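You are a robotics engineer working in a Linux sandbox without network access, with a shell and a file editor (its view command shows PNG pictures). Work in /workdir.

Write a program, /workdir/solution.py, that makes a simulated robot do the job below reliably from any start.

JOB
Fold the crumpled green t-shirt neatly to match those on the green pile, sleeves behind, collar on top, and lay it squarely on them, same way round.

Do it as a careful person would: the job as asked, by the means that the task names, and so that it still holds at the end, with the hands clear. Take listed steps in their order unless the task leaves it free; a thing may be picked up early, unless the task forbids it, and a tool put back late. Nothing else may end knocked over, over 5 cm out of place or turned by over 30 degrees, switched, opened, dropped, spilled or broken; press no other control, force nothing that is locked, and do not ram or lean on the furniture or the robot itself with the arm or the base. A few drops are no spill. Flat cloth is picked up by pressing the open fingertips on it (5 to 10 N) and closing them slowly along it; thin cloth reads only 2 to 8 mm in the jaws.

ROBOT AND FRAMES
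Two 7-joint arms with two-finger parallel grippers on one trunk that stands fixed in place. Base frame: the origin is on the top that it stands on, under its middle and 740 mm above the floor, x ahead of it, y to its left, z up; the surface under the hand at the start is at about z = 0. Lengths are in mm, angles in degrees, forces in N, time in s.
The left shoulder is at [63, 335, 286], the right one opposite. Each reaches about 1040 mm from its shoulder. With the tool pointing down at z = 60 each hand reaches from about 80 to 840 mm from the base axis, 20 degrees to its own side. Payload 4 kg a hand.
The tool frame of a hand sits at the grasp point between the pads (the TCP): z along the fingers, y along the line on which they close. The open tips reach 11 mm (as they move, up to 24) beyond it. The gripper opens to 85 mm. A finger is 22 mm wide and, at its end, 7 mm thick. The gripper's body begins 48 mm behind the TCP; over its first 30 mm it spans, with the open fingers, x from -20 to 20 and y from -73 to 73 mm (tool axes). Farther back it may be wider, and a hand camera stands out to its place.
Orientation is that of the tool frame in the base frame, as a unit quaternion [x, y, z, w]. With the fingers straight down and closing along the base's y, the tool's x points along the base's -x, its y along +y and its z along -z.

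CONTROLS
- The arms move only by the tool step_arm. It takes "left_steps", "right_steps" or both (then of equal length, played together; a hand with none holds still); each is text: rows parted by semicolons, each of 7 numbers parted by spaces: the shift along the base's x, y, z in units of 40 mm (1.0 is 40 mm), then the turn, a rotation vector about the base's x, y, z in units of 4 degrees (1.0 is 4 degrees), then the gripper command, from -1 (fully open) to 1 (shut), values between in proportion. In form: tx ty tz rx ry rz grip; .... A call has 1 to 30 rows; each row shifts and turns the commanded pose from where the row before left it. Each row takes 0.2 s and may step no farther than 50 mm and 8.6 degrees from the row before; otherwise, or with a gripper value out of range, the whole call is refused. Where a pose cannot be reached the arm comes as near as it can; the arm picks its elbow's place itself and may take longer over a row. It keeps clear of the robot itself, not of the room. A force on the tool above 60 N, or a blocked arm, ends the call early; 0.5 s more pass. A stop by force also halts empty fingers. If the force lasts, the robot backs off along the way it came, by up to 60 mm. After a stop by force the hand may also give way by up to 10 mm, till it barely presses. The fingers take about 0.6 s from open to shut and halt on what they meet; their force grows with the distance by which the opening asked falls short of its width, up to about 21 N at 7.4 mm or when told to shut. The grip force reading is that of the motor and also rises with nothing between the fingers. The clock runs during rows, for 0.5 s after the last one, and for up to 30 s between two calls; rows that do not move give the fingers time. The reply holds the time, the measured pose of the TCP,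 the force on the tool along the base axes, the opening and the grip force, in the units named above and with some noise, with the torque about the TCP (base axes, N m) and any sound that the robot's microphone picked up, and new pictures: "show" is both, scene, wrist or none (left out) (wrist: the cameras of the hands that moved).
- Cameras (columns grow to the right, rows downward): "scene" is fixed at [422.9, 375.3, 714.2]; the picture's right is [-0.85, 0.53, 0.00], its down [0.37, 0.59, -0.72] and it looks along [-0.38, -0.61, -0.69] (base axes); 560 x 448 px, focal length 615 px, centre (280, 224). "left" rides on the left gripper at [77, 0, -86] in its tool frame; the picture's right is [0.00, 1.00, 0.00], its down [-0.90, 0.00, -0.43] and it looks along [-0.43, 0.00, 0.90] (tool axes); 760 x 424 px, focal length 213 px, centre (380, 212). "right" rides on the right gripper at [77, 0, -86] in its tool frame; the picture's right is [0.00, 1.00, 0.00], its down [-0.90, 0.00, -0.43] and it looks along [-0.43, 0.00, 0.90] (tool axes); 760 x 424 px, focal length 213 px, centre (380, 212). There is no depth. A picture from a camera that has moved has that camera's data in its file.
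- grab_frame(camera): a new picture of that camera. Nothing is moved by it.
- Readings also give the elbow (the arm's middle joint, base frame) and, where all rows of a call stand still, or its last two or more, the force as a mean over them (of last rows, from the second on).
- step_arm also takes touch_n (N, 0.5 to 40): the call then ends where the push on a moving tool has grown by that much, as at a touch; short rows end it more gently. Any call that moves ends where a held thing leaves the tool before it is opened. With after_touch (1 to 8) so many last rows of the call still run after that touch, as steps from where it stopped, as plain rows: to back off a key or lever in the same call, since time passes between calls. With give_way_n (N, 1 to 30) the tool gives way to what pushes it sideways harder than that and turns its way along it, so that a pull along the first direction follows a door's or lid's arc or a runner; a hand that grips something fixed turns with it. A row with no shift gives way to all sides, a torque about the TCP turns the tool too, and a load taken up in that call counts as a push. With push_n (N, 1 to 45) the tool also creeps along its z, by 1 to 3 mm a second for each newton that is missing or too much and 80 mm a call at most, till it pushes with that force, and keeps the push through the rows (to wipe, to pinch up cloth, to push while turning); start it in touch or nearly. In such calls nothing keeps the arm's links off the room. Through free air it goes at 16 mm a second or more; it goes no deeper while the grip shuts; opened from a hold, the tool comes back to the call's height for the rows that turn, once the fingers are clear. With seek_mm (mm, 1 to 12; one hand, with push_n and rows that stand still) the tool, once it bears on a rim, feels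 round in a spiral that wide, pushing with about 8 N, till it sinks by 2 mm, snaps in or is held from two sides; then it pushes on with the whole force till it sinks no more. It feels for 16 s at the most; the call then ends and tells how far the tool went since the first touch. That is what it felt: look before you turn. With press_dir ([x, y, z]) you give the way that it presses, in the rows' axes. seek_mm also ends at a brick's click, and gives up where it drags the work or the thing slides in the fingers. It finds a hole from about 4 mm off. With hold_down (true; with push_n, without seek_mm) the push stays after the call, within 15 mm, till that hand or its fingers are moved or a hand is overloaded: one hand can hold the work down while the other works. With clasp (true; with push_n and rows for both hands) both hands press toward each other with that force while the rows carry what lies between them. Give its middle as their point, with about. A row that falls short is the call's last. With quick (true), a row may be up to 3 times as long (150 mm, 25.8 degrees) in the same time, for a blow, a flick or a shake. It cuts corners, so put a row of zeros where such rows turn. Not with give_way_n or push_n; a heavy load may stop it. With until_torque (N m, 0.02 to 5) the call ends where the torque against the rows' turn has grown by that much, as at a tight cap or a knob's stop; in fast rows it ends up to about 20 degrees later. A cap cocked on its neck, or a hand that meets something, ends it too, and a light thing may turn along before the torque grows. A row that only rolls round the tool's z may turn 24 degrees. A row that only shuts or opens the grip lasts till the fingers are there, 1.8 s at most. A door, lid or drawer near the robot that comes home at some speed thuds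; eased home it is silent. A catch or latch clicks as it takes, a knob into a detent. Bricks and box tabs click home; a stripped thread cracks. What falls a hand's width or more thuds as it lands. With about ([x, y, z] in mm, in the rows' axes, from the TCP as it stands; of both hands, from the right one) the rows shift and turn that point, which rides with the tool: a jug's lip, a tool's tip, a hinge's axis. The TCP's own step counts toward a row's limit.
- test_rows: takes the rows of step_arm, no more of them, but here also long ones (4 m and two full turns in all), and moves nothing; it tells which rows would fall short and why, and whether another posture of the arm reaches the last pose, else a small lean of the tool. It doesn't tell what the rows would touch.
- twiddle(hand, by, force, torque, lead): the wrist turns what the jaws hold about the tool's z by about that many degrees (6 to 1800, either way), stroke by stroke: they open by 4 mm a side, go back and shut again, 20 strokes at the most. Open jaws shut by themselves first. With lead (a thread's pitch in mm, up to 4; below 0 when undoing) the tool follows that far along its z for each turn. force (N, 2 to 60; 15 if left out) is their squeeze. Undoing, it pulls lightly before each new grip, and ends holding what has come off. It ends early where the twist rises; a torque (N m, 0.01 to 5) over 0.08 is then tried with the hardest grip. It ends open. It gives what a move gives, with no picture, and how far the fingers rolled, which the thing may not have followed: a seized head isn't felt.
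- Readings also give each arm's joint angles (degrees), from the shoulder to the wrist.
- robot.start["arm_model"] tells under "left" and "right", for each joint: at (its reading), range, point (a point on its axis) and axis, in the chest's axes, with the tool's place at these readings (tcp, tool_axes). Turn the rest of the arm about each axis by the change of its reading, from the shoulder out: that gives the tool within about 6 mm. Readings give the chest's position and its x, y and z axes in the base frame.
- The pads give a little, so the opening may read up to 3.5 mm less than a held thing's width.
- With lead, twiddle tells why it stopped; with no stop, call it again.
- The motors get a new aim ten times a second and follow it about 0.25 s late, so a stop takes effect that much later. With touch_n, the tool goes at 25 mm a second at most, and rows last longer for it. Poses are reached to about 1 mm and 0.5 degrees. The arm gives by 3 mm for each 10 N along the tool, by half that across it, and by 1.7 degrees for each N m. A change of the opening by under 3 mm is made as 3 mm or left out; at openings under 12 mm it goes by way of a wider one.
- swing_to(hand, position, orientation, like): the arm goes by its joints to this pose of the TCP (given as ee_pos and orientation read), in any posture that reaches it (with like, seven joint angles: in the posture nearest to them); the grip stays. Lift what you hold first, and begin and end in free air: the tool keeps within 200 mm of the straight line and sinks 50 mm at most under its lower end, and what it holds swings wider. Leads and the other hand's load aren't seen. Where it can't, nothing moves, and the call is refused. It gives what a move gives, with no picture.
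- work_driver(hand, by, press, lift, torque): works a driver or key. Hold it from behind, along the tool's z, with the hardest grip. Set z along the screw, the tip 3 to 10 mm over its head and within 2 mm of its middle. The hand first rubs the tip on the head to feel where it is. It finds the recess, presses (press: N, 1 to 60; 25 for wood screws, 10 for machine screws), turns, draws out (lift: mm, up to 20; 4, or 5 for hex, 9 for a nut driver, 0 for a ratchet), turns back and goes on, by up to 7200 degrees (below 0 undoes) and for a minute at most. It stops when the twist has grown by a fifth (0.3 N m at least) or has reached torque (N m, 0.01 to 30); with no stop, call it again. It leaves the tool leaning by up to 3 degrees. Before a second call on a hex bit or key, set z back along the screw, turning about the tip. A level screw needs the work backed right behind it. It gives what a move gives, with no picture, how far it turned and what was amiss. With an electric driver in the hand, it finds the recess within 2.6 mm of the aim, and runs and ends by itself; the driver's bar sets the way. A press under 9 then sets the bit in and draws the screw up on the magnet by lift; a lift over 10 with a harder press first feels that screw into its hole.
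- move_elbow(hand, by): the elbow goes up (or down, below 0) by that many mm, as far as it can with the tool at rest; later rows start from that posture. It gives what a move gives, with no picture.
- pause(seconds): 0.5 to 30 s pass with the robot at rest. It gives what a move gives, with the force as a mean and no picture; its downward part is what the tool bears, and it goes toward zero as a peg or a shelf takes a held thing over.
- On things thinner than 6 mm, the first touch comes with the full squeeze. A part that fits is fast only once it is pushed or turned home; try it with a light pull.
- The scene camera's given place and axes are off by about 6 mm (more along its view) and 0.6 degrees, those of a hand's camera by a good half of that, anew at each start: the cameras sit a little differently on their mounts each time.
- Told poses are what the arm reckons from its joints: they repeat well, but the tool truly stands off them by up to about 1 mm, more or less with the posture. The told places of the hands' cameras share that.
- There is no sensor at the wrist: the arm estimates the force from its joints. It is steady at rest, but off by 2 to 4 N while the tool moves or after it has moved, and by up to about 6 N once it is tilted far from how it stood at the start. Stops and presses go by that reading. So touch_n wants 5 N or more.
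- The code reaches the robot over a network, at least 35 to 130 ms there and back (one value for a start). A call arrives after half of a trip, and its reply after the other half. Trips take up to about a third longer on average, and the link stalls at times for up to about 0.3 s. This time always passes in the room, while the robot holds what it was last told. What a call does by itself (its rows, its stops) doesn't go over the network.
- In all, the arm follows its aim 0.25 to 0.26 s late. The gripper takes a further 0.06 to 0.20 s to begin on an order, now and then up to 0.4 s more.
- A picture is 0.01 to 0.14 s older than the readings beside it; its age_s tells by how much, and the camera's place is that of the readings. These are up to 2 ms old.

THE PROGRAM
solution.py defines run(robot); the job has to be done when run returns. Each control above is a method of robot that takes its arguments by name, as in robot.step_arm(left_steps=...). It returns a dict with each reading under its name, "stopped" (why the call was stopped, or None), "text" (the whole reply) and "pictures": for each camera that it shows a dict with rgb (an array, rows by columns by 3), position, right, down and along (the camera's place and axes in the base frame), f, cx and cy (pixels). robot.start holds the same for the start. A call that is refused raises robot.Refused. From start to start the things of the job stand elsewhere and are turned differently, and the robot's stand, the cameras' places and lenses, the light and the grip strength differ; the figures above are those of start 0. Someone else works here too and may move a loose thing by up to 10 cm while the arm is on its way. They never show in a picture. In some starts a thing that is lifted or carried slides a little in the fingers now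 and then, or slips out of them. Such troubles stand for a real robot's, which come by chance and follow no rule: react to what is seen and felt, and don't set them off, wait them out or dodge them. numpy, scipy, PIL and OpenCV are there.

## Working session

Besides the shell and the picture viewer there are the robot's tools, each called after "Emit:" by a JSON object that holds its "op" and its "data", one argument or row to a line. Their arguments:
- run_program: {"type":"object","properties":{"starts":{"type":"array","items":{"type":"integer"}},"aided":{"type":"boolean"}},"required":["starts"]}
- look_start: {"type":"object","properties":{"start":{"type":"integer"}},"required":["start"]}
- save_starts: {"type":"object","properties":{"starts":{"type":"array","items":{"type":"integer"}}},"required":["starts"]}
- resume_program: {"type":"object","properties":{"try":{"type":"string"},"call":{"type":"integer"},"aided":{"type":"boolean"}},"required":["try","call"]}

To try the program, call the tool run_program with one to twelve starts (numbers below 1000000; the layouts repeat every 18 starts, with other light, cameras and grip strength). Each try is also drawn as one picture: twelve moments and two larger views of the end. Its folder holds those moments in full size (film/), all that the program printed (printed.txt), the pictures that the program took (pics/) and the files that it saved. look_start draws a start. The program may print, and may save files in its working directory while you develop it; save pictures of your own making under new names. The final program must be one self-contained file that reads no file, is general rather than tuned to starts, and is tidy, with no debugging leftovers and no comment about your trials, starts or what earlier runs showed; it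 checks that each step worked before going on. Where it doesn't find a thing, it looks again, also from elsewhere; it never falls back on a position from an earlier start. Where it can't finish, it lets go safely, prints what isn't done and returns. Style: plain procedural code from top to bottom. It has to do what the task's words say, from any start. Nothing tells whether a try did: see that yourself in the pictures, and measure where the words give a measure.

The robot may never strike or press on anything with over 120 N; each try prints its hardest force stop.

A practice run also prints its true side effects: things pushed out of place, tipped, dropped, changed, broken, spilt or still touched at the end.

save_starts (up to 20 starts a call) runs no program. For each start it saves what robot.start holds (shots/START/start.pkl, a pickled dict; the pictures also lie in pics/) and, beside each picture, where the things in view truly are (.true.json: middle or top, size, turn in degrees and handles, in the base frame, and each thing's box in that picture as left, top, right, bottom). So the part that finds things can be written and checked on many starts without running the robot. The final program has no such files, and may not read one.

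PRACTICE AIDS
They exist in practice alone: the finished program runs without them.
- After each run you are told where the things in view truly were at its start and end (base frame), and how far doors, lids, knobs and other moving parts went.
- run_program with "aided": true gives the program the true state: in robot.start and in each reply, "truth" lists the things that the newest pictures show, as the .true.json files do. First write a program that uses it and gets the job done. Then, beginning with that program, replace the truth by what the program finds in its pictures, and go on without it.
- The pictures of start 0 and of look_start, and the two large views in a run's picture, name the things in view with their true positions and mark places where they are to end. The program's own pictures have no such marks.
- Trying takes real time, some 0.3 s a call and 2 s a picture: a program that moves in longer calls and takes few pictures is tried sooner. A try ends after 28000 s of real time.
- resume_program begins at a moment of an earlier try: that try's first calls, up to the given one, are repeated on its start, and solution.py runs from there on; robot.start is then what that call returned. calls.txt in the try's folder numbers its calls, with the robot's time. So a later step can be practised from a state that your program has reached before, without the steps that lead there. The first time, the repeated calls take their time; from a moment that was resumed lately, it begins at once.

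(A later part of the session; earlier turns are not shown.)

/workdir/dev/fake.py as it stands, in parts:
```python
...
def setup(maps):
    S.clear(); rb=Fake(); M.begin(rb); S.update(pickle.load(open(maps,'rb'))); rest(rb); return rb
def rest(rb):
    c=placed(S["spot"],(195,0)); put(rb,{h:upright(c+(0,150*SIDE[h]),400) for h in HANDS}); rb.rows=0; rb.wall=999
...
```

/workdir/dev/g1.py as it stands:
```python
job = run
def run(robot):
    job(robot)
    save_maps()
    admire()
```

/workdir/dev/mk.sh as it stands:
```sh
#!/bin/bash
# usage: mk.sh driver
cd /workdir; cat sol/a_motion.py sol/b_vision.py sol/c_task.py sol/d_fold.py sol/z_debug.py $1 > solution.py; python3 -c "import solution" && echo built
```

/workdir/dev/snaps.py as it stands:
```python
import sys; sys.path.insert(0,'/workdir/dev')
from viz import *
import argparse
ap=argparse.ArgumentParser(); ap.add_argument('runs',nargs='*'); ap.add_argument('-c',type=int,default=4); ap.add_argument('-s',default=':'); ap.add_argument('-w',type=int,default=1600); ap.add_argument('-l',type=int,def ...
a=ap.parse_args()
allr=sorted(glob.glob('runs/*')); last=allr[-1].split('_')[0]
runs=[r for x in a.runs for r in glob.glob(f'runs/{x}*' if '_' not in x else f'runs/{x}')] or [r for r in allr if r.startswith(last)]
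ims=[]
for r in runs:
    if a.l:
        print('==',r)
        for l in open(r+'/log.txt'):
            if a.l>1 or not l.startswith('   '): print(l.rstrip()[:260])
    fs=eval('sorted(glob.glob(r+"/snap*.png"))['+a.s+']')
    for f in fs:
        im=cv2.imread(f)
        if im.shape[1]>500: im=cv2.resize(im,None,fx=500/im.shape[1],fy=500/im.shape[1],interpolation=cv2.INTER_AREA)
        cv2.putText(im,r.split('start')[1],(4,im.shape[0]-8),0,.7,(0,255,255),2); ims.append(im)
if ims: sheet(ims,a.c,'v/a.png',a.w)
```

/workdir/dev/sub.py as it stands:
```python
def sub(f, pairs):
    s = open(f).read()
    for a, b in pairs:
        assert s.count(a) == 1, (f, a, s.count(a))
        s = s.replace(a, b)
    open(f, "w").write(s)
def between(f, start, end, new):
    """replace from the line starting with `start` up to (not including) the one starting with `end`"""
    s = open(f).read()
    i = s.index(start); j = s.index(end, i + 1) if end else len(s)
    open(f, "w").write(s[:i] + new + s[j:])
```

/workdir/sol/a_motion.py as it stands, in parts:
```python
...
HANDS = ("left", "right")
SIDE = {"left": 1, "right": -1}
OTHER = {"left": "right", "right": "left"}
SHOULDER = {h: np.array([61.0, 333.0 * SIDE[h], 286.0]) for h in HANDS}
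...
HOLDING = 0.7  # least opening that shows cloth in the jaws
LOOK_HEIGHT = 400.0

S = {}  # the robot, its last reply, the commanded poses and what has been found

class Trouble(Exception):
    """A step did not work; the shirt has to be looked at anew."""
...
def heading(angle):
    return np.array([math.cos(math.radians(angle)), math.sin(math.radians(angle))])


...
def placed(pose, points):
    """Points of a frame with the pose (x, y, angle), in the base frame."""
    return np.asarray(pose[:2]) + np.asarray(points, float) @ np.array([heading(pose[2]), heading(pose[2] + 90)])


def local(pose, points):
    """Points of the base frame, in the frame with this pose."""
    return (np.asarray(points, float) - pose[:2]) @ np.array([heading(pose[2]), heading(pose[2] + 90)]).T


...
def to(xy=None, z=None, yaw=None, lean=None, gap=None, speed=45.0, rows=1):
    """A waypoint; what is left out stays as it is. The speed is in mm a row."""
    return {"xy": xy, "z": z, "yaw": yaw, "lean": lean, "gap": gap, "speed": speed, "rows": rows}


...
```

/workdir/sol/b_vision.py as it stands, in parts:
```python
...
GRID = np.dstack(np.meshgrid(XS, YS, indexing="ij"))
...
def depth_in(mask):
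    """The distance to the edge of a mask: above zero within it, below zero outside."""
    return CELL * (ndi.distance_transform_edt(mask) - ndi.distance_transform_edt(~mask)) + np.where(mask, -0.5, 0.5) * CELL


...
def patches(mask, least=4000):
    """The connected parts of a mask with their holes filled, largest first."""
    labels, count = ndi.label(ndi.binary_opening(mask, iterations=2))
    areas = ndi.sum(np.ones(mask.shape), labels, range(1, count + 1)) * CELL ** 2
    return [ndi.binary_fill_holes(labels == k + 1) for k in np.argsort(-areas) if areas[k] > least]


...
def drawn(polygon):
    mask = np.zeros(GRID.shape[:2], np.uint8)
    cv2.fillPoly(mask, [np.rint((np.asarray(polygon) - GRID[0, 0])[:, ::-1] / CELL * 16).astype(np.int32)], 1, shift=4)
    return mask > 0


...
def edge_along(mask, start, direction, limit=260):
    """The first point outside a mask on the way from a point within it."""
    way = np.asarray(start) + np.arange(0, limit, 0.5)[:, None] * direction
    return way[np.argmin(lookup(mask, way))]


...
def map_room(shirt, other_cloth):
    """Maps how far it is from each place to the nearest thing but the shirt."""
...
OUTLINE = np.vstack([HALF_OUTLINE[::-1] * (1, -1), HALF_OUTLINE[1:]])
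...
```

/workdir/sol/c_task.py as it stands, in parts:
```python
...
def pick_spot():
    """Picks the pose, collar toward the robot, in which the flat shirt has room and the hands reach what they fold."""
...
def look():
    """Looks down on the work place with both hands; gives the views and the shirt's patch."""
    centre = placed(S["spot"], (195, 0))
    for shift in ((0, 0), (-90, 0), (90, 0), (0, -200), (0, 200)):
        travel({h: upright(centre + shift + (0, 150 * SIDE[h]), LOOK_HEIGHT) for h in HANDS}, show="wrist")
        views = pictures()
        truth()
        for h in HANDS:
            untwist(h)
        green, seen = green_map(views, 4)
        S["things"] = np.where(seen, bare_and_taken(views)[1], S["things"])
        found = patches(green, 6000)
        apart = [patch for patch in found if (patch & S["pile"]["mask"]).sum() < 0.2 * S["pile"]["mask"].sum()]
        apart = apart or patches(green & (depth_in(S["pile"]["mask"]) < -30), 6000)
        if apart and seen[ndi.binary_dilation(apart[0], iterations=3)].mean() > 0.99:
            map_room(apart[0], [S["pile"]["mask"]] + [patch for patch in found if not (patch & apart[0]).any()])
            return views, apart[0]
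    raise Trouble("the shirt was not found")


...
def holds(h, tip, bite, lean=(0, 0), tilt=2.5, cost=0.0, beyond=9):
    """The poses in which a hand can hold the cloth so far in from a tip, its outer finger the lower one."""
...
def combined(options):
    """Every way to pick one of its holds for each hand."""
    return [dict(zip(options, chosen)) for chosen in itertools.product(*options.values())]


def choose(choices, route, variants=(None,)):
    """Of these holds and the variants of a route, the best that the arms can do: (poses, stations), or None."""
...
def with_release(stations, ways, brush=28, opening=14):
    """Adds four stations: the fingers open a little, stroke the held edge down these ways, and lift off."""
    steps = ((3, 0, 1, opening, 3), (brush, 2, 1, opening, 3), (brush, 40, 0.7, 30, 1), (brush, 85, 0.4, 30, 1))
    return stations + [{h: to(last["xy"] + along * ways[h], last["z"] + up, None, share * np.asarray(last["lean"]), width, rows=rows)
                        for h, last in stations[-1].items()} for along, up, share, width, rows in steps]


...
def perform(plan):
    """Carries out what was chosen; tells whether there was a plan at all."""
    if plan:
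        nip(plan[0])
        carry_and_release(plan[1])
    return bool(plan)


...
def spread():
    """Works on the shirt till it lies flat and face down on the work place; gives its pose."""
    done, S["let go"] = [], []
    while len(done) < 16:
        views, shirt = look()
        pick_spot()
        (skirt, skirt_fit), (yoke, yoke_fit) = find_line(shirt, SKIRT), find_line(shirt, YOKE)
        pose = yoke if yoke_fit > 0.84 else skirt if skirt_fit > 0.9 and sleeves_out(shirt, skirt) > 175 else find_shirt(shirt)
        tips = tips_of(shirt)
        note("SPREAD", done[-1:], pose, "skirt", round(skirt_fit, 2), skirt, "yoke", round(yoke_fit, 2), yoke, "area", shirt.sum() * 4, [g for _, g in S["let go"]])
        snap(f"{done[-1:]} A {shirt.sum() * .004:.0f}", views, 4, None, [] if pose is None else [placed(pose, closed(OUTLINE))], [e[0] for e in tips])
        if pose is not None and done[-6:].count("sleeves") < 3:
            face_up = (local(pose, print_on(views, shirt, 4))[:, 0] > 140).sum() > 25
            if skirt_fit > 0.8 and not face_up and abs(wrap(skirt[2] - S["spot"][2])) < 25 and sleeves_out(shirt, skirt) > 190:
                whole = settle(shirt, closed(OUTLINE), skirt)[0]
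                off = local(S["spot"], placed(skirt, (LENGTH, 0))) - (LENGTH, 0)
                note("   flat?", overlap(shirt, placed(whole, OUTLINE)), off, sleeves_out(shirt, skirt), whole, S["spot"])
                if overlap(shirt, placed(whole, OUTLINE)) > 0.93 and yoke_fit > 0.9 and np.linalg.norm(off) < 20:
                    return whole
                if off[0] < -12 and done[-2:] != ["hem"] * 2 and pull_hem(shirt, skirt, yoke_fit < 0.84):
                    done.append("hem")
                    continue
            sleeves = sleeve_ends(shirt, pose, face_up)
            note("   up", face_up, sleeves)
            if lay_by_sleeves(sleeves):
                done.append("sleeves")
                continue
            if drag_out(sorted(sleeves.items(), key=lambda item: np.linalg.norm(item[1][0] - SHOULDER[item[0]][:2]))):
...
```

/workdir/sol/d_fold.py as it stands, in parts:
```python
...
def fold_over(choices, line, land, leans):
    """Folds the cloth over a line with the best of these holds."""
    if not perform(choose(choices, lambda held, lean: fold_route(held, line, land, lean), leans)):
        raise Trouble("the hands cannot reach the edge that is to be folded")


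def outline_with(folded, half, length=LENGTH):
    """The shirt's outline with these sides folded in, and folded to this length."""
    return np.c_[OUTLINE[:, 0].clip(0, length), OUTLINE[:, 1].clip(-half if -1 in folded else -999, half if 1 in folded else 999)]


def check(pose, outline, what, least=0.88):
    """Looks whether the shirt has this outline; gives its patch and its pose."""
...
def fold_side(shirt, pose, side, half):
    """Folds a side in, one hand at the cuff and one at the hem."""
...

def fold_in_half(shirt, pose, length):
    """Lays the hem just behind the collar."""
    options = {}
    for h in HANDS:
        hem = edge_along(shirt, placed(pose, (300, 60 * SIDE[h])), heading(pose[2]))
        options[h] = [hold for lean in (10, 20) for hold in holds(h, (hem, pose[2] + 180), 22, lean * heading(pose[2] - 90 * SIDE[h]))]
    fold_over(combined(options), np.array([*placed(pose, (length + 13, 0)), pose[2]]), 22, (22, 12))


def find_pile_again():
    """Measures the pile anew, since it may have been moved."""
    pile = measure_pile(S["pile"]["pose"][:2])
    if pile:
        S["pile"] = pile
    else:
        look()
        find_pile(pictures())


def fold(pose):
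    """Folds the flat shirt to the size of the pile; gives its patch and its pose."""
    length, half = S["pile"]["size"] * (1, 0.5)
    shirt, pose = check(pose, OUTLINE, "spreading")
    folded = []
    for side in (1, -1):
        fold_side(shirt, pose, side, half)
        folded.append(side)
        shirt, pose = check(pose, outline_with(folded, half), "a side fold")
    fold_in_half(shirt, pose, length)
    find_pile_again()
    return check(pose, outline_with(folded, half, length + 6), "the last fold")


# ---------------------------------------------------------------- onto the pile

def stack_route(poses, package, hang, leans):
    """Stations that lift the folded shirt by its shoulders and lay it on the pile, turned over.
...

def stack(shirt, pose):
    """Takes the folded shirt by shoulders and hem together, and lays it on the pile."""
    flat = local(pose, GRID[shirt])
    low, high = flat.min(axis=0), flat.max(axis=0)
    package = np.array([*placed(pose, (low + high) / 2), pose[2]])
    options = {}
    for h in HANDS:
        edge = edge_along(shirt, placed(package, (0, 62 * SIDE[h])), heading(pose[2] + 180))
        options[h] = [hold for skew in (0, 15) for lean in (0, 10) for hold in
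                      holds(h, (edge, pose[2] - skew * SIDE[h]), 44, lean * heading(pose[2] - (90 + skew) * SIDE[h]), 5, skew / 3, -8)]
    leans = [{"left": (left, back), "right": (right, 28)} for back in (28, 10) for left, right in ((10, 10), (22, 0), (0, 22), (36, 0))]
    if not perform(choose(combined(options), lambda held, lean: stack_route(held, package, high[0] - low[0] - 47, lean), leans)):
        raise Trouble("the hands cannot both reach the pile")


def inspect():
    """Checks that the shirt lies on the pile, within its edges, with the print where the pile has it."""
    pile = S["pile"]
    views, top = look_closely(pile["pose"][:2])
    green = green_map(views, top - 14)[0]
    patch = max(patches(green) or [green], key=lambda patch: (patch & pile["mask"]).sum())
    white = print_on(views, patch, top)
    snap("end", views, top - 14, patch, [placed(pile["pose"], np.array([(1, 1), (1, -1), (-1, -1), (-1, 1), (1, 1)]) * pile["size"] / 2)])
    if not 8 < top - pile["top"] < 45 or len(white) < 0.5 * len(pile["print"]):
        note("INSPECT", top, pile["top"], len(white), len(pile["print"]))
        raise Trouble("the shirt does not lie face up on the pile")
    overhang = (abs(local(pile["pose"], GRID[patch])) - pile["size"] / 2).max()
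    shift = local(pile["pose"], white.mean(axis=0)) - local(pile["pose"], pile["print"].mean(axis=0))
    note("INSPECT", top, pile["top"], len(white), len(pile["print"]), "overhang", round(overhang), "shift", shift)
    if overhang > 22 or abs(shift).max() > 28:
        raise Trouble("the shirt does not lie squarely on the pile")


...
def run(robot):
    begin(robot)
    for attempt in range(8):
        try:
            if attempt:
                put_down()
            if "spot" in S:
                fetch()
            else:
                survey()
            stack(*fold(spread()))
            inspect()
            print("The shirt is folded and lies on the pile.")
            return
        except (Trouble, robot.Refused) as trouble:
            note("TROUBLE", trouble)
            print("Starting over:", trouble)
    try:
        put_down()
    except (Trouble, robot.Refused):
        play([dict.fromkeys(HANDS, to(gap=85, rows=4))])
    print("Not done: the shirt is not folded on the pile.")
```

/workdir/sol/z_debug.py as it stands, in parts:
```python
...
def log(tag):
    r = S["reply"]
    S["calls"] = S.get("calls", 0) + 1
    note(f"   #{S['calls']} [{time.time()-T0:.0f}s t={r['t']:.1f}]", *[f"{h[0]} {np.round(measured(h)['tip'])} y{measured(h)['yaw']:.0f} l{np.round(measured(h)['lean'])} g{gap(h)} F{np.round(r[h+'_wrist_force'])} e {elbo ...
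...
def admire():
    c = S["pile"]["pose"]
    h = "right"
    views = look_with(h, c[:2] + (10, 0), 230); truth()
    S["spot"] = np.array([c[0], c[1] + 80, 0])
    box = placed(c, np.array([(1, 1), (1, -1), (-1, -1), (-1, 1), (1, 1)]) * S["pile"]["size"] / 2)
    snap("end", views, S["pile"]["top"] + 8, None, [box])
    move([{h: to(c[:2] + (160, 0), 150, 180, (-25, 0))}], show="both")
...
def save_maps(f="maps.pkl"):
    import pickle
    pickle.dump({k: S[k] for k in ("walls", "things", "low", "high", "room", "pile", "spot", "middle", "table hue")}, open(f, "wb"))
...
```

```bash
cd /workdir; python3 dev/snaps.py -l 1 -c 3 -w 1500; grep "flat?\|ELBOW\|WALL" $(ls -d runs/* | tail -1)/log.txt
```

```text
== runs/045_start1
spot [212. -12.   0.] 24
SPREAD [] [ 20.6 -50.9   6.2] skirt 1.0 [ 20.6 -50.9   6.2] yoke 0.59 [ 382.2 -112.7  151.7] area 81584 []
pull_hem {'left': array([391.1, 108.1]), 'right': array([ 415.2, -125.5])} True
ELBOW OFF right 26 [  5.5  32.8 -15.4 140.7  -2.4  25.5 161.4] [-0.4, 34.2, -23.2, 140.7, 7.0, 25.2, 151.2]
lay_out [array([260. , 195.5]), array([ 260. , -219.5])] span 439 415 [2.4, 2.4]
SPREAD ['sleeves'] [106.8   0.3  -1.7] skirt 1.0 [106.8   0.3  -1.7] yoke 0.57 [ 456.9 -110.6  144.2] area 83872 [2.4, 2.4]
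pull_hem {'left': array([495.4, 105.8]), 'right': array([ 487., -129.])} True
SPREAD ['hem'] [207.  -11.7  -1. ] skirt 1.0 [208.   -2.6  -1.5] yoke 0.99 [207.  -11.7  -1. ] area 115436 [1.9, 2.4]
drag_out right (array([311.9, 208.9]), -77.84230721851718)
SPREAD ['drag'] None skirt 0.63 [652.3  75.9 180.8] yoke 0.68 [251.3  48.5 351.3] area 51016 [2.7]
lay_out [array([260., 208.]), array([ 260., -232.])] span 463 440 [1.6, 3.2]
SPREAD ['open'] [ 452.6 -136.9  140.1] skirt 0.58 [630.  -28.2 182.7] yoke 0.9 [ 452.6 -136.9  140.1] area 81332 [1.6, 3.2]
lay_out [array([260. , 195.5]), array([ 260. , -219.5])] span 440 415 [2.4, 3.5]
TROUBLE enough
   flat? 0.6377480841029672 [-193.6    2.5] 216.83310102434749 [ 22.  -53.6   6.9] [212. -12.   0.]
ELBOW OFF right 26 [  5.5  32.8 -15.4 140.7  -2.4  25.5 161.4] [-0.4, 34.2, -23.2, 140.7, 7.0, 25.2, 151.2]
   flat? 0.6749519453834427 [-105.4    0.9] 217.81627297997983 [108.3   0.8  -1.9] [212. -12.   0.]
```

View /workdir/v/a.png

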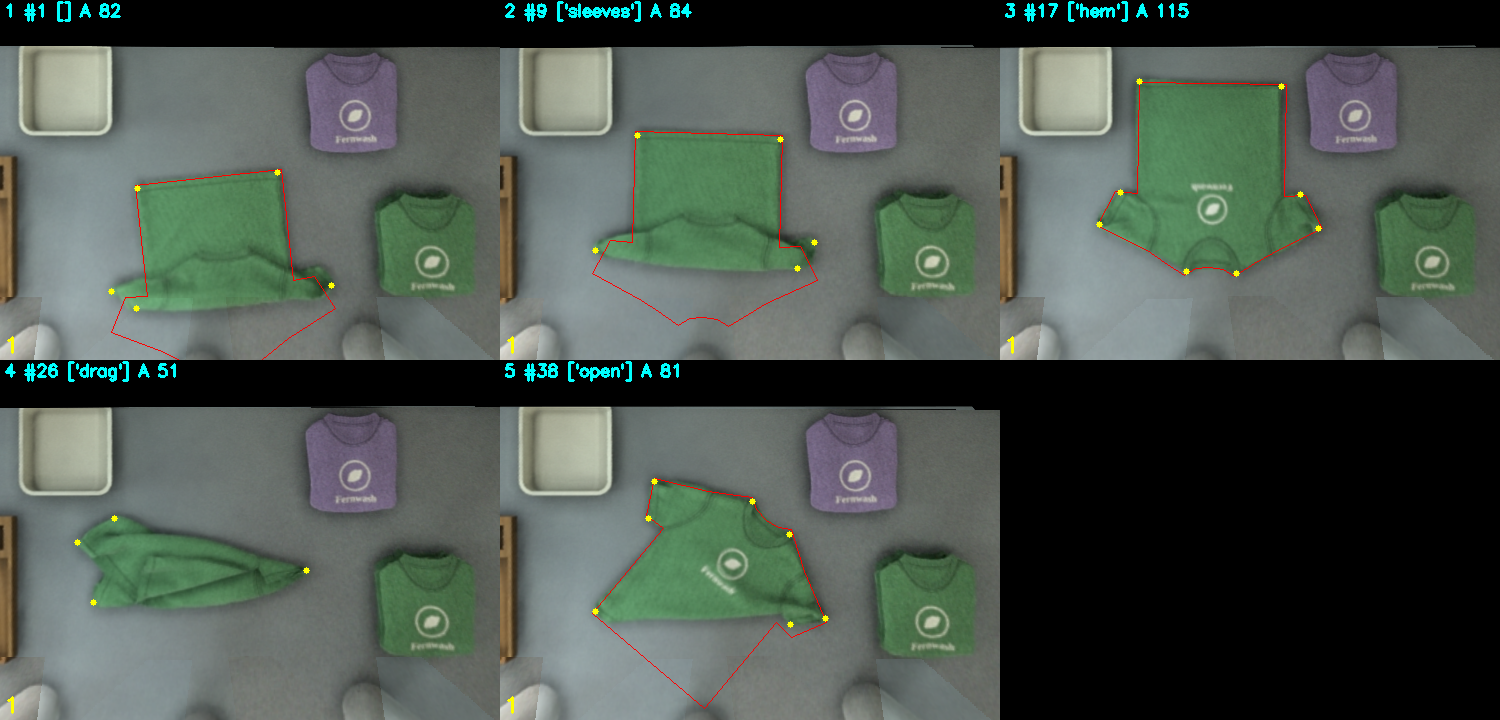

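```bash
cd /workdir; python3 - <<'EOF'
import sys; sys.path.insert(0,'dev')
from sub import *
sub("sol/c_task.py", [('''        apart = [patch for patch in found if (patch & S["pile"]["mask"]).sum() < 0.2 * S["pile"]["mask"].sum()]
        apart = apart or patches(green & (depth_in(S["pile"]["mask"]) < -30), 6000)
        if apart and seen[ndi.binary_dilation(apart[0], iterations=3)].mean() > 0.99:
            map_room(apart[0], [S["pile"]["mask"]] + [patch for patch in found if not (patch & apart[0]).any()])
            return views, apart[0]
''','''        loose = [patch for patch in found if (patch & S["pile"]["mask"]).sum() < 0.2 * S["pile"]["mask"].sum()]
        loose = loose or patches(green & (depth_in(S["pile"]["mask"]) < -30), 15000)
        if loose and seen[ndi.binary_dilation(loose[0], iterations=3)].mean() > 0.99:
            map_room(loose[0], [S["pile"]["mask"]] + [patch for patch in found if not (patch & loose[0]).any()])
            return views, loose[0]
'''),
('''    """Works on the shirt till it lies flat and face down on the work place; gives its pose."""''','''    """Works on the shirt till it lies flat and face down on the work place; gives its patch and its pose."""'''),
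('                    return whole\n','                    return shirt, whole\n')])
between("sol/d_fold.py", "def fold_in_half(", "def find_pile_again(", '''def ends_of(shirt, pose, direction):
    """For each hand, the point of the narrowed shirt's far (direction 0) or near end (180) on that hand's side."""
    return {h: edge_along(shirt, placed(pose, (140, 62 * SIDE[h])), heading(pose[2] + direction), 300) for h in HANDS}


def far_holds(shirt, pose):
    """The ways in which both hands can hold the far end of the narrowed shirt, leaning apart."""
    return combined({h: [hold for skew in (0, 25) for lean in (10, 20) for hold in
                         holds(h, (edge, pose[2] + 180 + skew * SIDE[h]), 22, lean * heading(pose[2] - 90 * SIDE[h]), cost=skew)]
                     for h, edge in ends_of(shirt, pose, 0).items()})


def fold_in_half(shirt, pose):
    """Lays the hem just behind the shoulders."""
    middle = local(pose, [edge for direction in (0, 180) for edge in ends_of(shirt, pose, direction).values()])[:, 0].mean()
    fold_over(far_holds(shirt, pose), np.array([*placed(pose, (middle + 13, 0)), pose[2]]), 22, (22, 12))


def slide_out(shirt, pose, distance):
    """Draws the folded shirt away from the robot by its fold."""
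    def route(poses, _):
        stations = [{h: to(p["tip"][:2] + distance * t * heading(pose[2]), z, speed=15) for h, p in poses.items()} for t, z in ((0.2, 20), (1, 8))]
        return with_release(stations, dict.fromkeys(HANDS, heading(pose[2])), 18, 18)

    if not perform(choose(far_holds(shirt, pose), route)):
        raise Trouble("the hands cannot reach the folded shirt")


''')
between("sol/d_fold.py", "def fold(pose)", "# ---------------------------------------------------------------- onto", '''def fold(shirt, pose):
    """Folds the flat shirt to the size of the pile; gives its pose."""
    length, half = S["pile"]["size"] * (1, 0.5)
    folded = []
    for side in (1, -1):
        fold_side(shirt, pose, side, half)
        folded.append(side)
        shirt, pose = check(pose, outline_with(folded, half), "a side fold")
    fold_in_half(shirt, pose)
    return check(pose, outline_with(folded, half, length + 6), "the last fold")[1]


''')
between("sol/d_fold.py", "def stack(", "def inspect(", '''def plan_stack(shirt, pose):
    """Plans to take the folded shirt by shoulders and hem together, the hands nearly upright, and to lay it on the pile."""
    flat = local(pose, GRID[shirt])
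    low, high = flat.min(axis=0), flat.max(axis=0)
    package = np.array([*placed(pose, (low + high) / 2), pose[2]])
    options = {}
    for h, edge in ends_of(shirt, np.array([*placed(package, (-140, 0)), pose[2]]), 180).items():
        options[h] = [hold for skew in (0, 15) for lean in (0, 10) for hold in
                      holds(h, (edge, pose[2] - skew * SIDE[h]), 44, lean * heading(pose[2] - (90 + skew) * SIDE[h]), 5, skew / 3, -8)
                      if np.linalg.norm(hold["lean"]) < 15]
    leans = [{"left": (left, back), "right": (right, 28)} for back in (28, 10, 0) for left, right in ((10, 10), (22, 0), (0, 22), (36, 0))]
    return choose(combined(options), lambda held, lean: stack_route(held, package, high[0] - low[0] - 47, lean), leans)


def stack(pose):
    """Lays the folded shirt on the pile; where it lies too near the robot for that, it is drawn out first."""
    find_pile_again()
    length, half = S["pile"]["size"] * (1, 0.5)
    for distance in (110, 0):
        shirt, pose = check(pose, outline_with((1, -1), half, length + 6), "the folded shirt")
        if perform(plan_stack(shirt, pose)):
            return
        if distance:
            slide_out(shirt, pose, distance)
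            pose[:2] = placed(pose, (distance, 0))
    raise Trouble("the hands cannot both reach the pile")


''')
sub("sol/d_fold.py", [("stack(*fold(spread()))", "stack(fold(*spread()))")])
EOF
cat > dev/t5.py <<'EOF'
from fake import *
def layout(gy,gx):
    rb=setup('../runs/042_start1/maps.pkl'); dy=gy+432; dx=gx-284
    for k in ("things","room"): S[k]=np.roll(S[k],(dx//2,dy//2),(0,1))
    S["walls"]=np.minimum(688+dx-GRID[...,0],GRID[...,1]-(gy-208)); 
    for h in HANDS:
        own, other, trunk = (np.linalg.norm(GRID - at, axis=2) for at in (SHOULDER[h][:2], SHOULDER[OTHER[h]][:2], (0, 0)))
        S["low"][h] = np.minimum.reduce([own - 165, 710 - own, other - 150, trunk - 125, S["walls"] - 55, GRID[..., 0] - 140])
        S["high"][h] = np.minimum.reduce([own - 150, 800 - own, other - 170, trunk - 140, S["walls"] - 60, GRID[..., 0] - 115])
    S["pile"].update(pose=np.array([gx,gy,180.]),size=np.array([197,177.]),top=60,mask=np.roll(S["pile"]["mask"],(dx//2,dy//2),(0,1)))
    S["things"][:45]=False
    map_room(np.zeros_like(S["things"]),[S["pile"]["mask"]])
    del S["spot"]; pick_spot(); rest(rb); return rb
LAY=((-632,284),(-582,334),(-482,284),(-482,334),(-432,284),(-432,334),(-382,334),(-332,284),(-282,284))
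if __name__=="__main__":
  for gy,gx in LAY:
    print("==",gy,gx,end=" "); rb=layout(gy,gx); pose=S["spot"].copy()
    pk=lambda d:(drawn(placed(pose+(d,0,0),outline_with([1,-1],88,203))),pose+(d,0,0))
    for name,f in [x for x in (("+",lambda:fold_side(drawn(placed(pose,OUTLINE)),pose,1,88)),("-",lambda:fold_side(drawn(placed(pose,OUTLINE)),pose,-1,88)),("B",lambda:fold_in_half(drawn(placed(pose,outline_with([1,-1],88))),pose)),("T",lambda:perform(plan_stack(*pk(0)))),("S",lambda:slide_out(*pk(0),110)),("U",lambda:perform(plan_stack(*pk(110))))) if x[0] in sys.argv[1]]:
        rest(rb); t=time.time(); print(name,end="")
        try: f()
        except Trouble as e: print(e)
EOF
dev/mk.sh dev/g1.py; cd dev; python3 t5.py +-BTSU 2>&1 | cut -c1-170
```

```text
built
== -632 284 spot [ 212. -212.    0.] 26
+   chosen 28 -29 31 [(180, array([15., -3.])), (0, array([-0., -2.]))]
-   chosen 12 -20 31 [(180, array([3., 2.])), (-15, array([35., -7.]))]
B   chosen 32 -18 20 [(270, array([ -3., -10.])), (90, array([-2., 10.]))]
T   no plan 0 0
STraceback (most recent call last):
  File "/workdir/dev/t5.py", line 21, in <module>
    try: f()
         ~^^
  File "/workdir/dev/t5.py", line 19, in <lambda>
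    for name,f in [x for x in (("+",lambda:fold_side(drawn(placed(pose,OUTLINE)),pose,1,88)),("-",lambda:fold_side(drawn(placed(pose,OUTLINE)),pose,-1,88)),("B",lambda:fo
                                                                                                                                                                          
  File "/workdir/solution.py", line 1224, in slide_out
    if not perform(choose(far_holds(shirt, pose), route)):
                   ~~~~~~^^^^^^^^^^^^^^^^^^^^^^^^^^^^^^^
  File "/workdir/solution.py", line 845, in choose
    stations = route(held, variant)
  File "/workdir/solution.py", line 1222, in route
    return with_release(stations, dict.fromkeys(HANDS, heading(pose[2])), 18, 18)
  File "/workdir/solution.py", line 905, in with_release
    return stations + [{h: to(last["xy"] + along * ways[h], last["z"] + up, None, share * np.asarray(last["lean"]), width, rows=rows)
                                                                                  ~~~~~~^~~~~~~~~~~~~~~~~~~~~~~~~~
TypeError: unsupported operand type(s) for *: 'int' and 'NoneType'
```

```bash
cd /workdir; sed -i 's/distance \* t \* heading(pose\[2\]), z, speed=15)/distance * t * heading(pose[2]), z, lean=p["lean"], speed=15)/' sol/d_fold.py; dev/mk.sh dev/g1.py; cd dev; python3 t5.py +-BTSU 2>&1 | cut -c1-170
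```

```text
built
== -632 284 spot [ 212. -212.    0.] 26
+   chosen 28 -29 31 [(180, array([15., -3.])), (0, array([-0., -2.]))]
-   chosen 12 -20 31 [(180, array([3., 2.])), (-15, array([35., -7.]))]
B   chosen 32 -18 20 [(270, array([ -3., -10.])), (90, array([-2., 10.]))]
T   no plan 0 0
S   chosen 12 -43 50 [(270, array([ -3., -10.])), (90, array([-2., 10.]))]
U   chosen 40 -15 25 [(90, array([  5., -10.])), (90, array([ 5., 10.]))]
== -582 334 spot [ 236. -164.    0.] 17
+   chosen 84 -35 37 [(180, array([15., -3.])), (0, array([-0., -2.]))]
-   chosen 24 -33 44 [(180, array([5., 2.])), (-15, array([28., -5.]))]
B   chosen 34 -27 29 [(270, array([ -3., -10.])), (90, array([-2., 10.]))]
T   chosen 28 -15 27 [(255, array([  2., -11.])), (90, array([ 5., -5.]))]
S   chosen 12 -43 55 [(270, array([ -3., -10.])), (90, array([-2., 10.]))]
U   chosen 84 -16 26 [(90, array([  5., -10.])), (90, array([ 5., 10.]))]
== -482 284 spot [212. -60.   0.] 24
+   chosen 47 -41 41 [(0, array([-0., -2.])), (360, array([-0., -2.]))]
-   chosen 42 -32 41 [(180, array([3., 2.])), (-15, array([7., 1.]))]
B   chosen 37 -30 32 [(270, array([ -3., -10.])), (90, array([-2., 10.]))]
T   chosen 48 -14 25 [(255, array([ 5., -1.])), (90, array([5., 0.]))]
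S   chosen 20 -43 55 [(270, array([ -3., -10.])), (90, array([-2., 10.]))]
U   chosen 57 -16 26 [(90, array([  5., -10.])), (90, array([ 5., 10.]))]
== -482 334 spot [260. -60.   0.] 16
+   chosen 36 -30 30 [(0, array([-0., -2.])), (360, array([-0., -2.]))]
-   chosen 12 -40 42 [(180, array([11.,  2.])), (0, array([16.,  2.]))]
B   test_rows 14 fall short
   test_rows 14 fall short
   test_rows 14 fall short
   test_rows 14 fall short
   chosen 37 -24 34 [(270, array([ -3., -10.])), (90, array([-2., 10.]))]
T   chosen 90 -18 32 [(255, array([ 5., -1.])), (105, array([ 2., 11.]))]
S   chosen 20 -43 55 [(270, array([ -3., -10.])), (90, array([-2., 10.]))]
U   chosen 90 -18 32 [(255, array([ 5., -1.])), (105, array([ 2., 11.]))]
== -432 284 spot [212. -12.   0.] 24
+   chosen 35 -37 38 [(180, array([-0., -2.])), (360, array([-0., -2.]))]
-   chosen 29 -44 45 [(180, array([6., 2.])), (0, array([0., 2.]))]
B   chosen 37 -30 32 [(270, array([ -3., -10.])), (90, array([-2., 10.]))]
T   chosen 30 -14 25 [(255, array([ 5., -1.])), (90, array([5., 0.]))]
S   chosen 20 -43 55 [(270, array([ -3., -10.])), (90, array([-2., 10.]))]
U   chosen 30 -14 25 [(255, array([ 5., -1.])), (90, array([5., 0.]))]
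== -432 334 spot [260. -12.   0.] 16
+   chosen 36 -33 36 [(180, array([15., -3.])), (360, array([ 5., -3.]))]
-   chosen 36 -41 43 [(180, array([14.,  2.])), (0, array([8., 2.]))]
B   chosen 37 -32 34 [(270, array([ -3., -10.])), (90, array([-2., 10.]))]
T   chosen 89 -18 33 [(255, array([ 5., -1.])), (105, array([ 2., 11.]))]
S   chosen 20 -43 55 [(270, array([ -3., -10.])), (90, array([-2., 10.]))]
U   chosen 89 -18 33 [(255, array([ 5., -1.])), (105, array([ 2., 11.]))]
== -382 334 spot [260.  36.   0.] 16
+   chosen 30 -42 44 [(180, array([12., -3.])), (360, array([12., -3.]))]
-   chosen 36 -28 30 [(180, array([15.,  2.])), (0, array([1., 2.]))]
B   test_rows 14 fall short
   test_rows 14 fall short
   test_rows 14 fall short
   test_rows 14 fall short
   chosen 37 -24 34 [(270, array([ -3., -10.])), (90, array([-2., 10.]))]
T   chosen 66 -18 33 [(255, array([ 5., -1.])), (105, array([ 2., 11.]))]
S   chosen 20 -43 55 [(270, array([ -3., -10.])), (90, array([-2., 10.]))]
U   chosen 66 -18 33 [(255, array([ 5., -1.])), (105, array([ 2., 11.]))]
== -332 284 spot [212.  84.   0.] 24
+   chosen 18 -26 35 [(180, array([ 2., -3.])), (375, array([11.,  0.]))]
-   chosen 44 -38 39 [(0, array([0., 2.])), (360, array([0., 2.]))]
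B   chosen 36 -30 32 [(270, array([ -3., -10.])), (90, array([-2., 10.]))]
T   chosen 60 -14 29 [(255, array([ 3., -8.])), (105, array([5., 1.]))]
S   chosen 20 -43 55 [(270, array([ -3., -10.])), (90, array([-2., 10.]))]
U   chosen 61 -14 29 [(255, array([ 5., -1.])), (105, array([ 2., 11.]))]
== -282 284 spot [212. 140.   0.] 24
+   chosen 18 -22 31 [(180, array([ 1., -2.])), (375, array([21.,  3.]))]
-   chosen 34 -44 47 [(0, array([0., 2.])), (360, array([0., 2.]))]
B   chosen 32 -24 26 [(270, array([ -3., -10.])), (90, array([-2., 10.]))]
T   chosen 30 -9 21 [(255, array([7., 5.])), (90, array([ 5., 10.]))]
S   chosen 12 -43 55 [(270, array([ -3., -10.])), (90, array([-2., 10.]))]
U   chosen 61 -9 21 [(255, array([ 5., -1.])), (90, array([5., 0.]))]
```

```bash
cd /workdir; python3 - <<'EOF'
import sys; sys.path.insert(0,'dev')
from sub import *
sub("sol/a_motion.py", [("LOOK_HEIGHT = 400.0\n","LOOK_HEIGHT = 400.0\nATTEMPTS = 8\n")])
sub("sol/d_fold.py", [("for attempt in range(8):","for attempt in range(ATTEMPTS):")])
EOF
cat > dev/g1.py <<'EOF'
ATTEMPTS = 1
job = run
def run(robot):
    job(robot)
    save_maps()
    admire()
EOF
cat > dev/lg.sh <<'EOF'
#!/bin/bash
# terse log of the last run (or the given prefix)
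cd /workdir; p=${1:-$(ls runs | tail -1 | cut -d_ -f1)}
for r in runs/${p}*; do echo "== $r $(tail -1 $r/calls.txt)"; grep -v "^   #\|no plan\|chosen\|truth\|find_shirt\|^print height\|^   up \|test_rows" $r/log.txt | sed 's/array//g; s/  */ /g; s/np.float64//g' | cut -c1-${2:-150}; done
EOF
chmod +x dev/lg.sh; dev/mk.sh dev/g1.py
```

```text
built
```

Emit:
{"op": "run_program", "data": {
  "starts": [4,12],
  "aided": true
}}

```text
start 4: the program ran to its end; ended at 541 s after 203 calls; force stops 0; side effects: none; picture: runs/046_start4/film.png
truly, at the start (base frame, mm): green t-shirt middle [207.0, -274.0, 22.0], its own corners (two of the hem, then the upper outer ends) [[143.0, -309.0, 17.0], [152.0, -278.0, 2.0], [205.0, -303.0, 1.0], [174.0, -163.0, 1.0]], the middle of its top edge [245.0, -265.0, 4.0], 23% lying open; folded green t-shirt middle [284.0, -632.0, 51.0], turned -90.0 degrees; folded green t-shirt middle [279.0, -631.0, 30.0], turned -89.0 degrees; folded green t-shirt middle [285.0, -637.0, 10.0], turned -91.0 degrees; folded purple t-shirt middle [554.0, -496.0, 30.0], turned -89.0 degrees; folded purple t-shirt middle [560.0, -502.0, 10.0], turned -91.0 degrees; peg basket middle [575.0, 60.0, 25.0], turned -90.0 degrees
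truly, at the end (base frame, mm): green t-shirt middle [347.0, -208.0, 14.0], its own corners (two of the hem, then the upper outer ends) [[318.0, 12.0, 2.0], [321.0, -102.0, 2.0], [423.0, -241.0, 30.0], [349.0, -268.0, 1.0]], the middle of its top edge [365.0, -386.0, 4.0], 39% lying open; folded green t-shirt middle [284.0, -632.0, 51.0], turned -90.0 degrees; folded green t-shirt middle [279.0, -631.0, 30.0], turned -89.0 degrees; folded purple t-shirt middle [554.0, -496.0, 30.0], turned -89.0 degrees; folded green t-shirt middle [285.0, -637.0, 10.0], turned -91.0 degrees; folded purple t-shirt middle [560.0, -502.0, 10.0], turned -91.0 degrees; guest tray middle [305.0, 280.0, 13.0], turned -90.0 degrees; guest soap middle [315.0, 492.0, 26.0], turned -94.0 degrees; guest soap middle [225.0, 460.0, 26.0], turned -99.0 degrees; guest soap middle [315.0, 556.0, 26.0], turned -84.0 degrees; guest soap middle [225.0, 524.0, 26.0], turned -89.0 degrees; peg basket middle [575.0, 60.0, 25.0], turned -90.0 degrees; guest soap middle [225.0, 588.0, 26.0], turned -79.0 degrees
Starting over: the shirt could not be spread
Not done: the shirt is not folded on the pile.

start 12: the program crashed; ended at 13 s after 4 calls; force stops 0; side effects: none; picture: runs/046_start12/film.png
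truly, at the start (base frame, mm): green t-shirt middle [209.0, 19.0, 22.0], its own corners (two of the hem, then the upper outer ends) [[149.0, -22.0, 17.0], [155.0, 10.0, 2.0], [210.0, -10.0, 1.0], [165.0, 127.0, 1.0]], the middle of its top edge [245.0, 31.0, 4.0], 24% lying open; folded purple t-shirt middle [554.0, -146.0, 30.0], turned -89.0 degrees; peg basket middle [575.0, 410.0, 25.0], turned -90.0 degrees; folded purple t-shirt middle [560.0, -152.0, 10.0], turned -91.0 degrees; folded green t-shirt middle [284.0, -282.0, 51.0], turned -90.0 degrees; folded green t-shirt middle [279.0, -281.0, 30.0], turned -89.0 degrees; folded green t-shirt middle [285.0, -287.0, 10.0], turned -91.0 degrees; guest tray middle [305.0, 630.0, 13.0], turned -90.0 degrees
truly, at the end (base frame, mm): green t-shirt middle [209.0, 19.0, 22.0], its own corners (two of the hem, then the upper outer ends) [[149.0, -22.0, 17.0], [155.0, 10.0, 2.0], [210.0, -10.0, 1.0], [165.0, 127.0, 1.0]], the middle of its top edge [245.0, 31.0, 4.0], 24% lying open; folded green t-shirt middle [284.0, -282.0, 51.0], turned -90.0 degrees; folded green t-shirt middle [279.0, -281.0, 30.0], turned -89.0 degrees; folded green t-shirt middle [285.0, -287.0, 10.0], turned -91.0 degrees; peg basket middle [575.0, 410.0, 25.0], turned -90.0 degrees; guest tray middle [305.0, 630.0, 13.0], turned -90.0 degrees; folded purple t-shirt middle [554.0, -146.0, 30.0], turned -89.0 degrees; folded purple t-shirt middle [560.0, -152.0, 10.0], turned -91.0 degrees
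Starting over: an arm would have come too near a wall
Not done: the shirt is not folded on the pile.
Traceback (most recent call last):
  File "solution.py", line 1471, in run
    save_maps()
    ~~~~~~~~~^^
  File "solution.py", line 1457, in save_maps
    pickle.dump({k: S[k] for k in ("walls", "things", "low", "high", "room", "pile", "spot", "middle", "table hue")}, open(f, "wb"))
                    ~^^^
KeyError: 'room'
```

```bash
cd /workdir; dev/lg.sh; python3 dev/snaps.py -c 6 -s 1: -w 1980
```

```text
== runs/046_start12 4 13.2 s swing_to
 WALL right 20 -24 2 3
TROUBLE an arm would have come too near a wall
== runs/046_start4 203 540.7 s step_arm
pile 52 (([ 277.3, -636.4, -178.5]), ([193.9, 176.8]))
spot [ 204. -212. 0.] 35
SPREAD [] None skirt 0.44 [-110.5 -355.6 24.6] yoke 0.35 [ 265.4 -224.9 215.7] area 27200 []
drag_out right (([ 109. , -193.8]), -11.480047620462555, 0)
SPREAD ['drag'] None skirt 0.68 [ 47.4 -94.8 341.8] yoke 0.53 [ 277.8 -294.2 11.8] area 40248 [2.4]
drag_out right (([340.3, -13.1]), -109.34543691950128, (0.0010558402452433002))
SPREAD ['drag'] None skirt 0.66 [655.4 -63.6 194.3] yoke 0.81 [ 440.4 -184.7 186.3] area 49296 [2.4]
lay_out [([252. , -1.4]), ([ 252. , -422.6])] span 447 421 [2.4, 2.4]
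SPREAD ['open'] None skirt 0.63 [ 617.6 -227.3 178.7] yoke 0.68 [ 357.9 -337.6 127.1] area 56296 [2.4, 2.4]
lay_out [([252. , -1.4]), ([ 252. , -422.6])] span 379 421 [2.7, 2.0]
SPREAD ['open'] [ 136.1 -199.8 -1.4] skirt 0.88 [ 97.3 -185.5 357.6] yoke 0.54 [ 448.4 -304.4 145.1] area 78500 [2.7, 2.0]
 flat? 0.6435342813271914 [-107. 10.1] 211.3984584604662 [ 98.6 -196.6 358.4] [ 204. -212. 0.]
pull_hem {'left': ([487.1, -87.8]), 'right': ([ 479.2, -313.3])} True
lay_out [([252. , -4.5]), ([ 252. , -419.5])] span 450 415 [2.4, 2.4]
SPREAD ['sleeves'] [ 139.7 -212.2 1.7] skirt 0.9 [ 88.8 -202.2 0.9] yoke 0.56 [ 449. -297.3 149.6] area 77740 [2.4, 2.0]
 flat? 0.5927644386761843 [-115.2 16.1] 209.7066762433143 [ 89.7 -209.7 1.4] [ 204. -212. 0.]
pull_hem {'left': ([471.3, -77.5]), 'right': ([ 477.1, -300.8])} True
lay_out [([252. , -4.5]), ([ 252. , -419.5])] span 454 415 [2.0, 2.4]
SPREAD ['sleeves'] [ 121.6 -202.5 0.4] skirt 0.81 [ 70.5 -201.8 0.6] yoke 0.57 [ 432.1 -295.2 150.1] area 78276 [2.0, 2.4]
 flat? 0.58872975332191 [-133.6 14.2] 212.02926695496004 [ 70.9 -203.4 0.8] [ 204. -212. 0.]
pull_hem {'left': ([455. , -76.5]), 'right': ([ 457.5, -299.2])} True
lay_out [([252. , -4.5]), ([ 252. , -419.5])] span 449 415 [2.0, 2.4]
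SPREAD ['sleeves'] None skirt 0.81 [ 75.3 -195.6 2.3] yoke 0.56 [ 439.6 -287.4 151.8] area 77332 [2.0, 2.4]
lay_out [([252. , 4.3]), ([ 252. , -428.3])] span 445 433 [2.4, 2.0]
SPREAD ['open'] None skirt 0.64 [ 615.1 -222.9 180.1] yoke 0.71 [ 382.1 -317.7 135.9] area 60640 [2.4, 2.0]
lay_out [([252., -12.]), ([ 252., -412.])] span 410 400 [3.2, 3.2]
SPREAD ['open'] [ 102.1 -200.2 357.9] skirt 0.85 [ 101.4 -190.9 357.5] yoke 0.49 [ 253.9 -170.2 324.5] area 78976 [3.2, 3.2]
lay_out [([252. , -1.7]), ([ 252. , -422.3])] span 444 421 [3.2, 2.7]
SPREAD ['open'] None skirt 0.58 [ 604.1 -207.5 179.3] yoke 0.63 [ 339.9 -323.8 129.3] area 54028 [3.2, 2.7]
drag_out right (([ 240.3, -437. ]), 105.54980416970162, 0)
SPREAD ['drag'] None skirt 0.56 [658.5 -37.6 190.7] yoke 0.6 [ 411.2 -127. 194.2] area 39872 [3.2]
drag_out left (([267.7, 45. ]), -74.72214938799294, 0)
SPREAD ['drag'] None skirt 0.64 [ 27.6 -208.3 11.9] yoke 0.54 [236.5 -84.8 358.2] area 45364 [2.0]
lay_out [([252. , -17.6]), ([ 252. , -406.4])] span 407 389 [3.6, 2.4]
SPREAD ['open'] None skirt 0.73 [ 613.8 -271.3 182.2] yoke 0.47 [ 213.7 -262.8 16.4] area 64320 [3.6, 2.4]
MISSED NIP ['right']
lay_out [([252. , -28.7]), ([ 252. , -395.3])] span 366 367 [3.2, 2.7]
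SPREAD ['open'] None skirt 0.73 [ 603. -268.1 179.1] yoke 0.49 [ 237.1 -169.7 330.8] area 80436 [2.7, 2.7]
lay_out [([252. , -7.2]), ([ 252. , -416.8])] span 410 410 [2.4, 2.0]
SPREAD ['open'] None skirt 0.59 [ 603.4 -234.9 175.6] yoke 0.56 [ 386.9 -224.3 165.3] area 49584 [2.4, 2.0]
drag_out right (([ 246.3, -425. ]), 105.30137885409103, 0)
TROUBLE the shirt could not be spread
```

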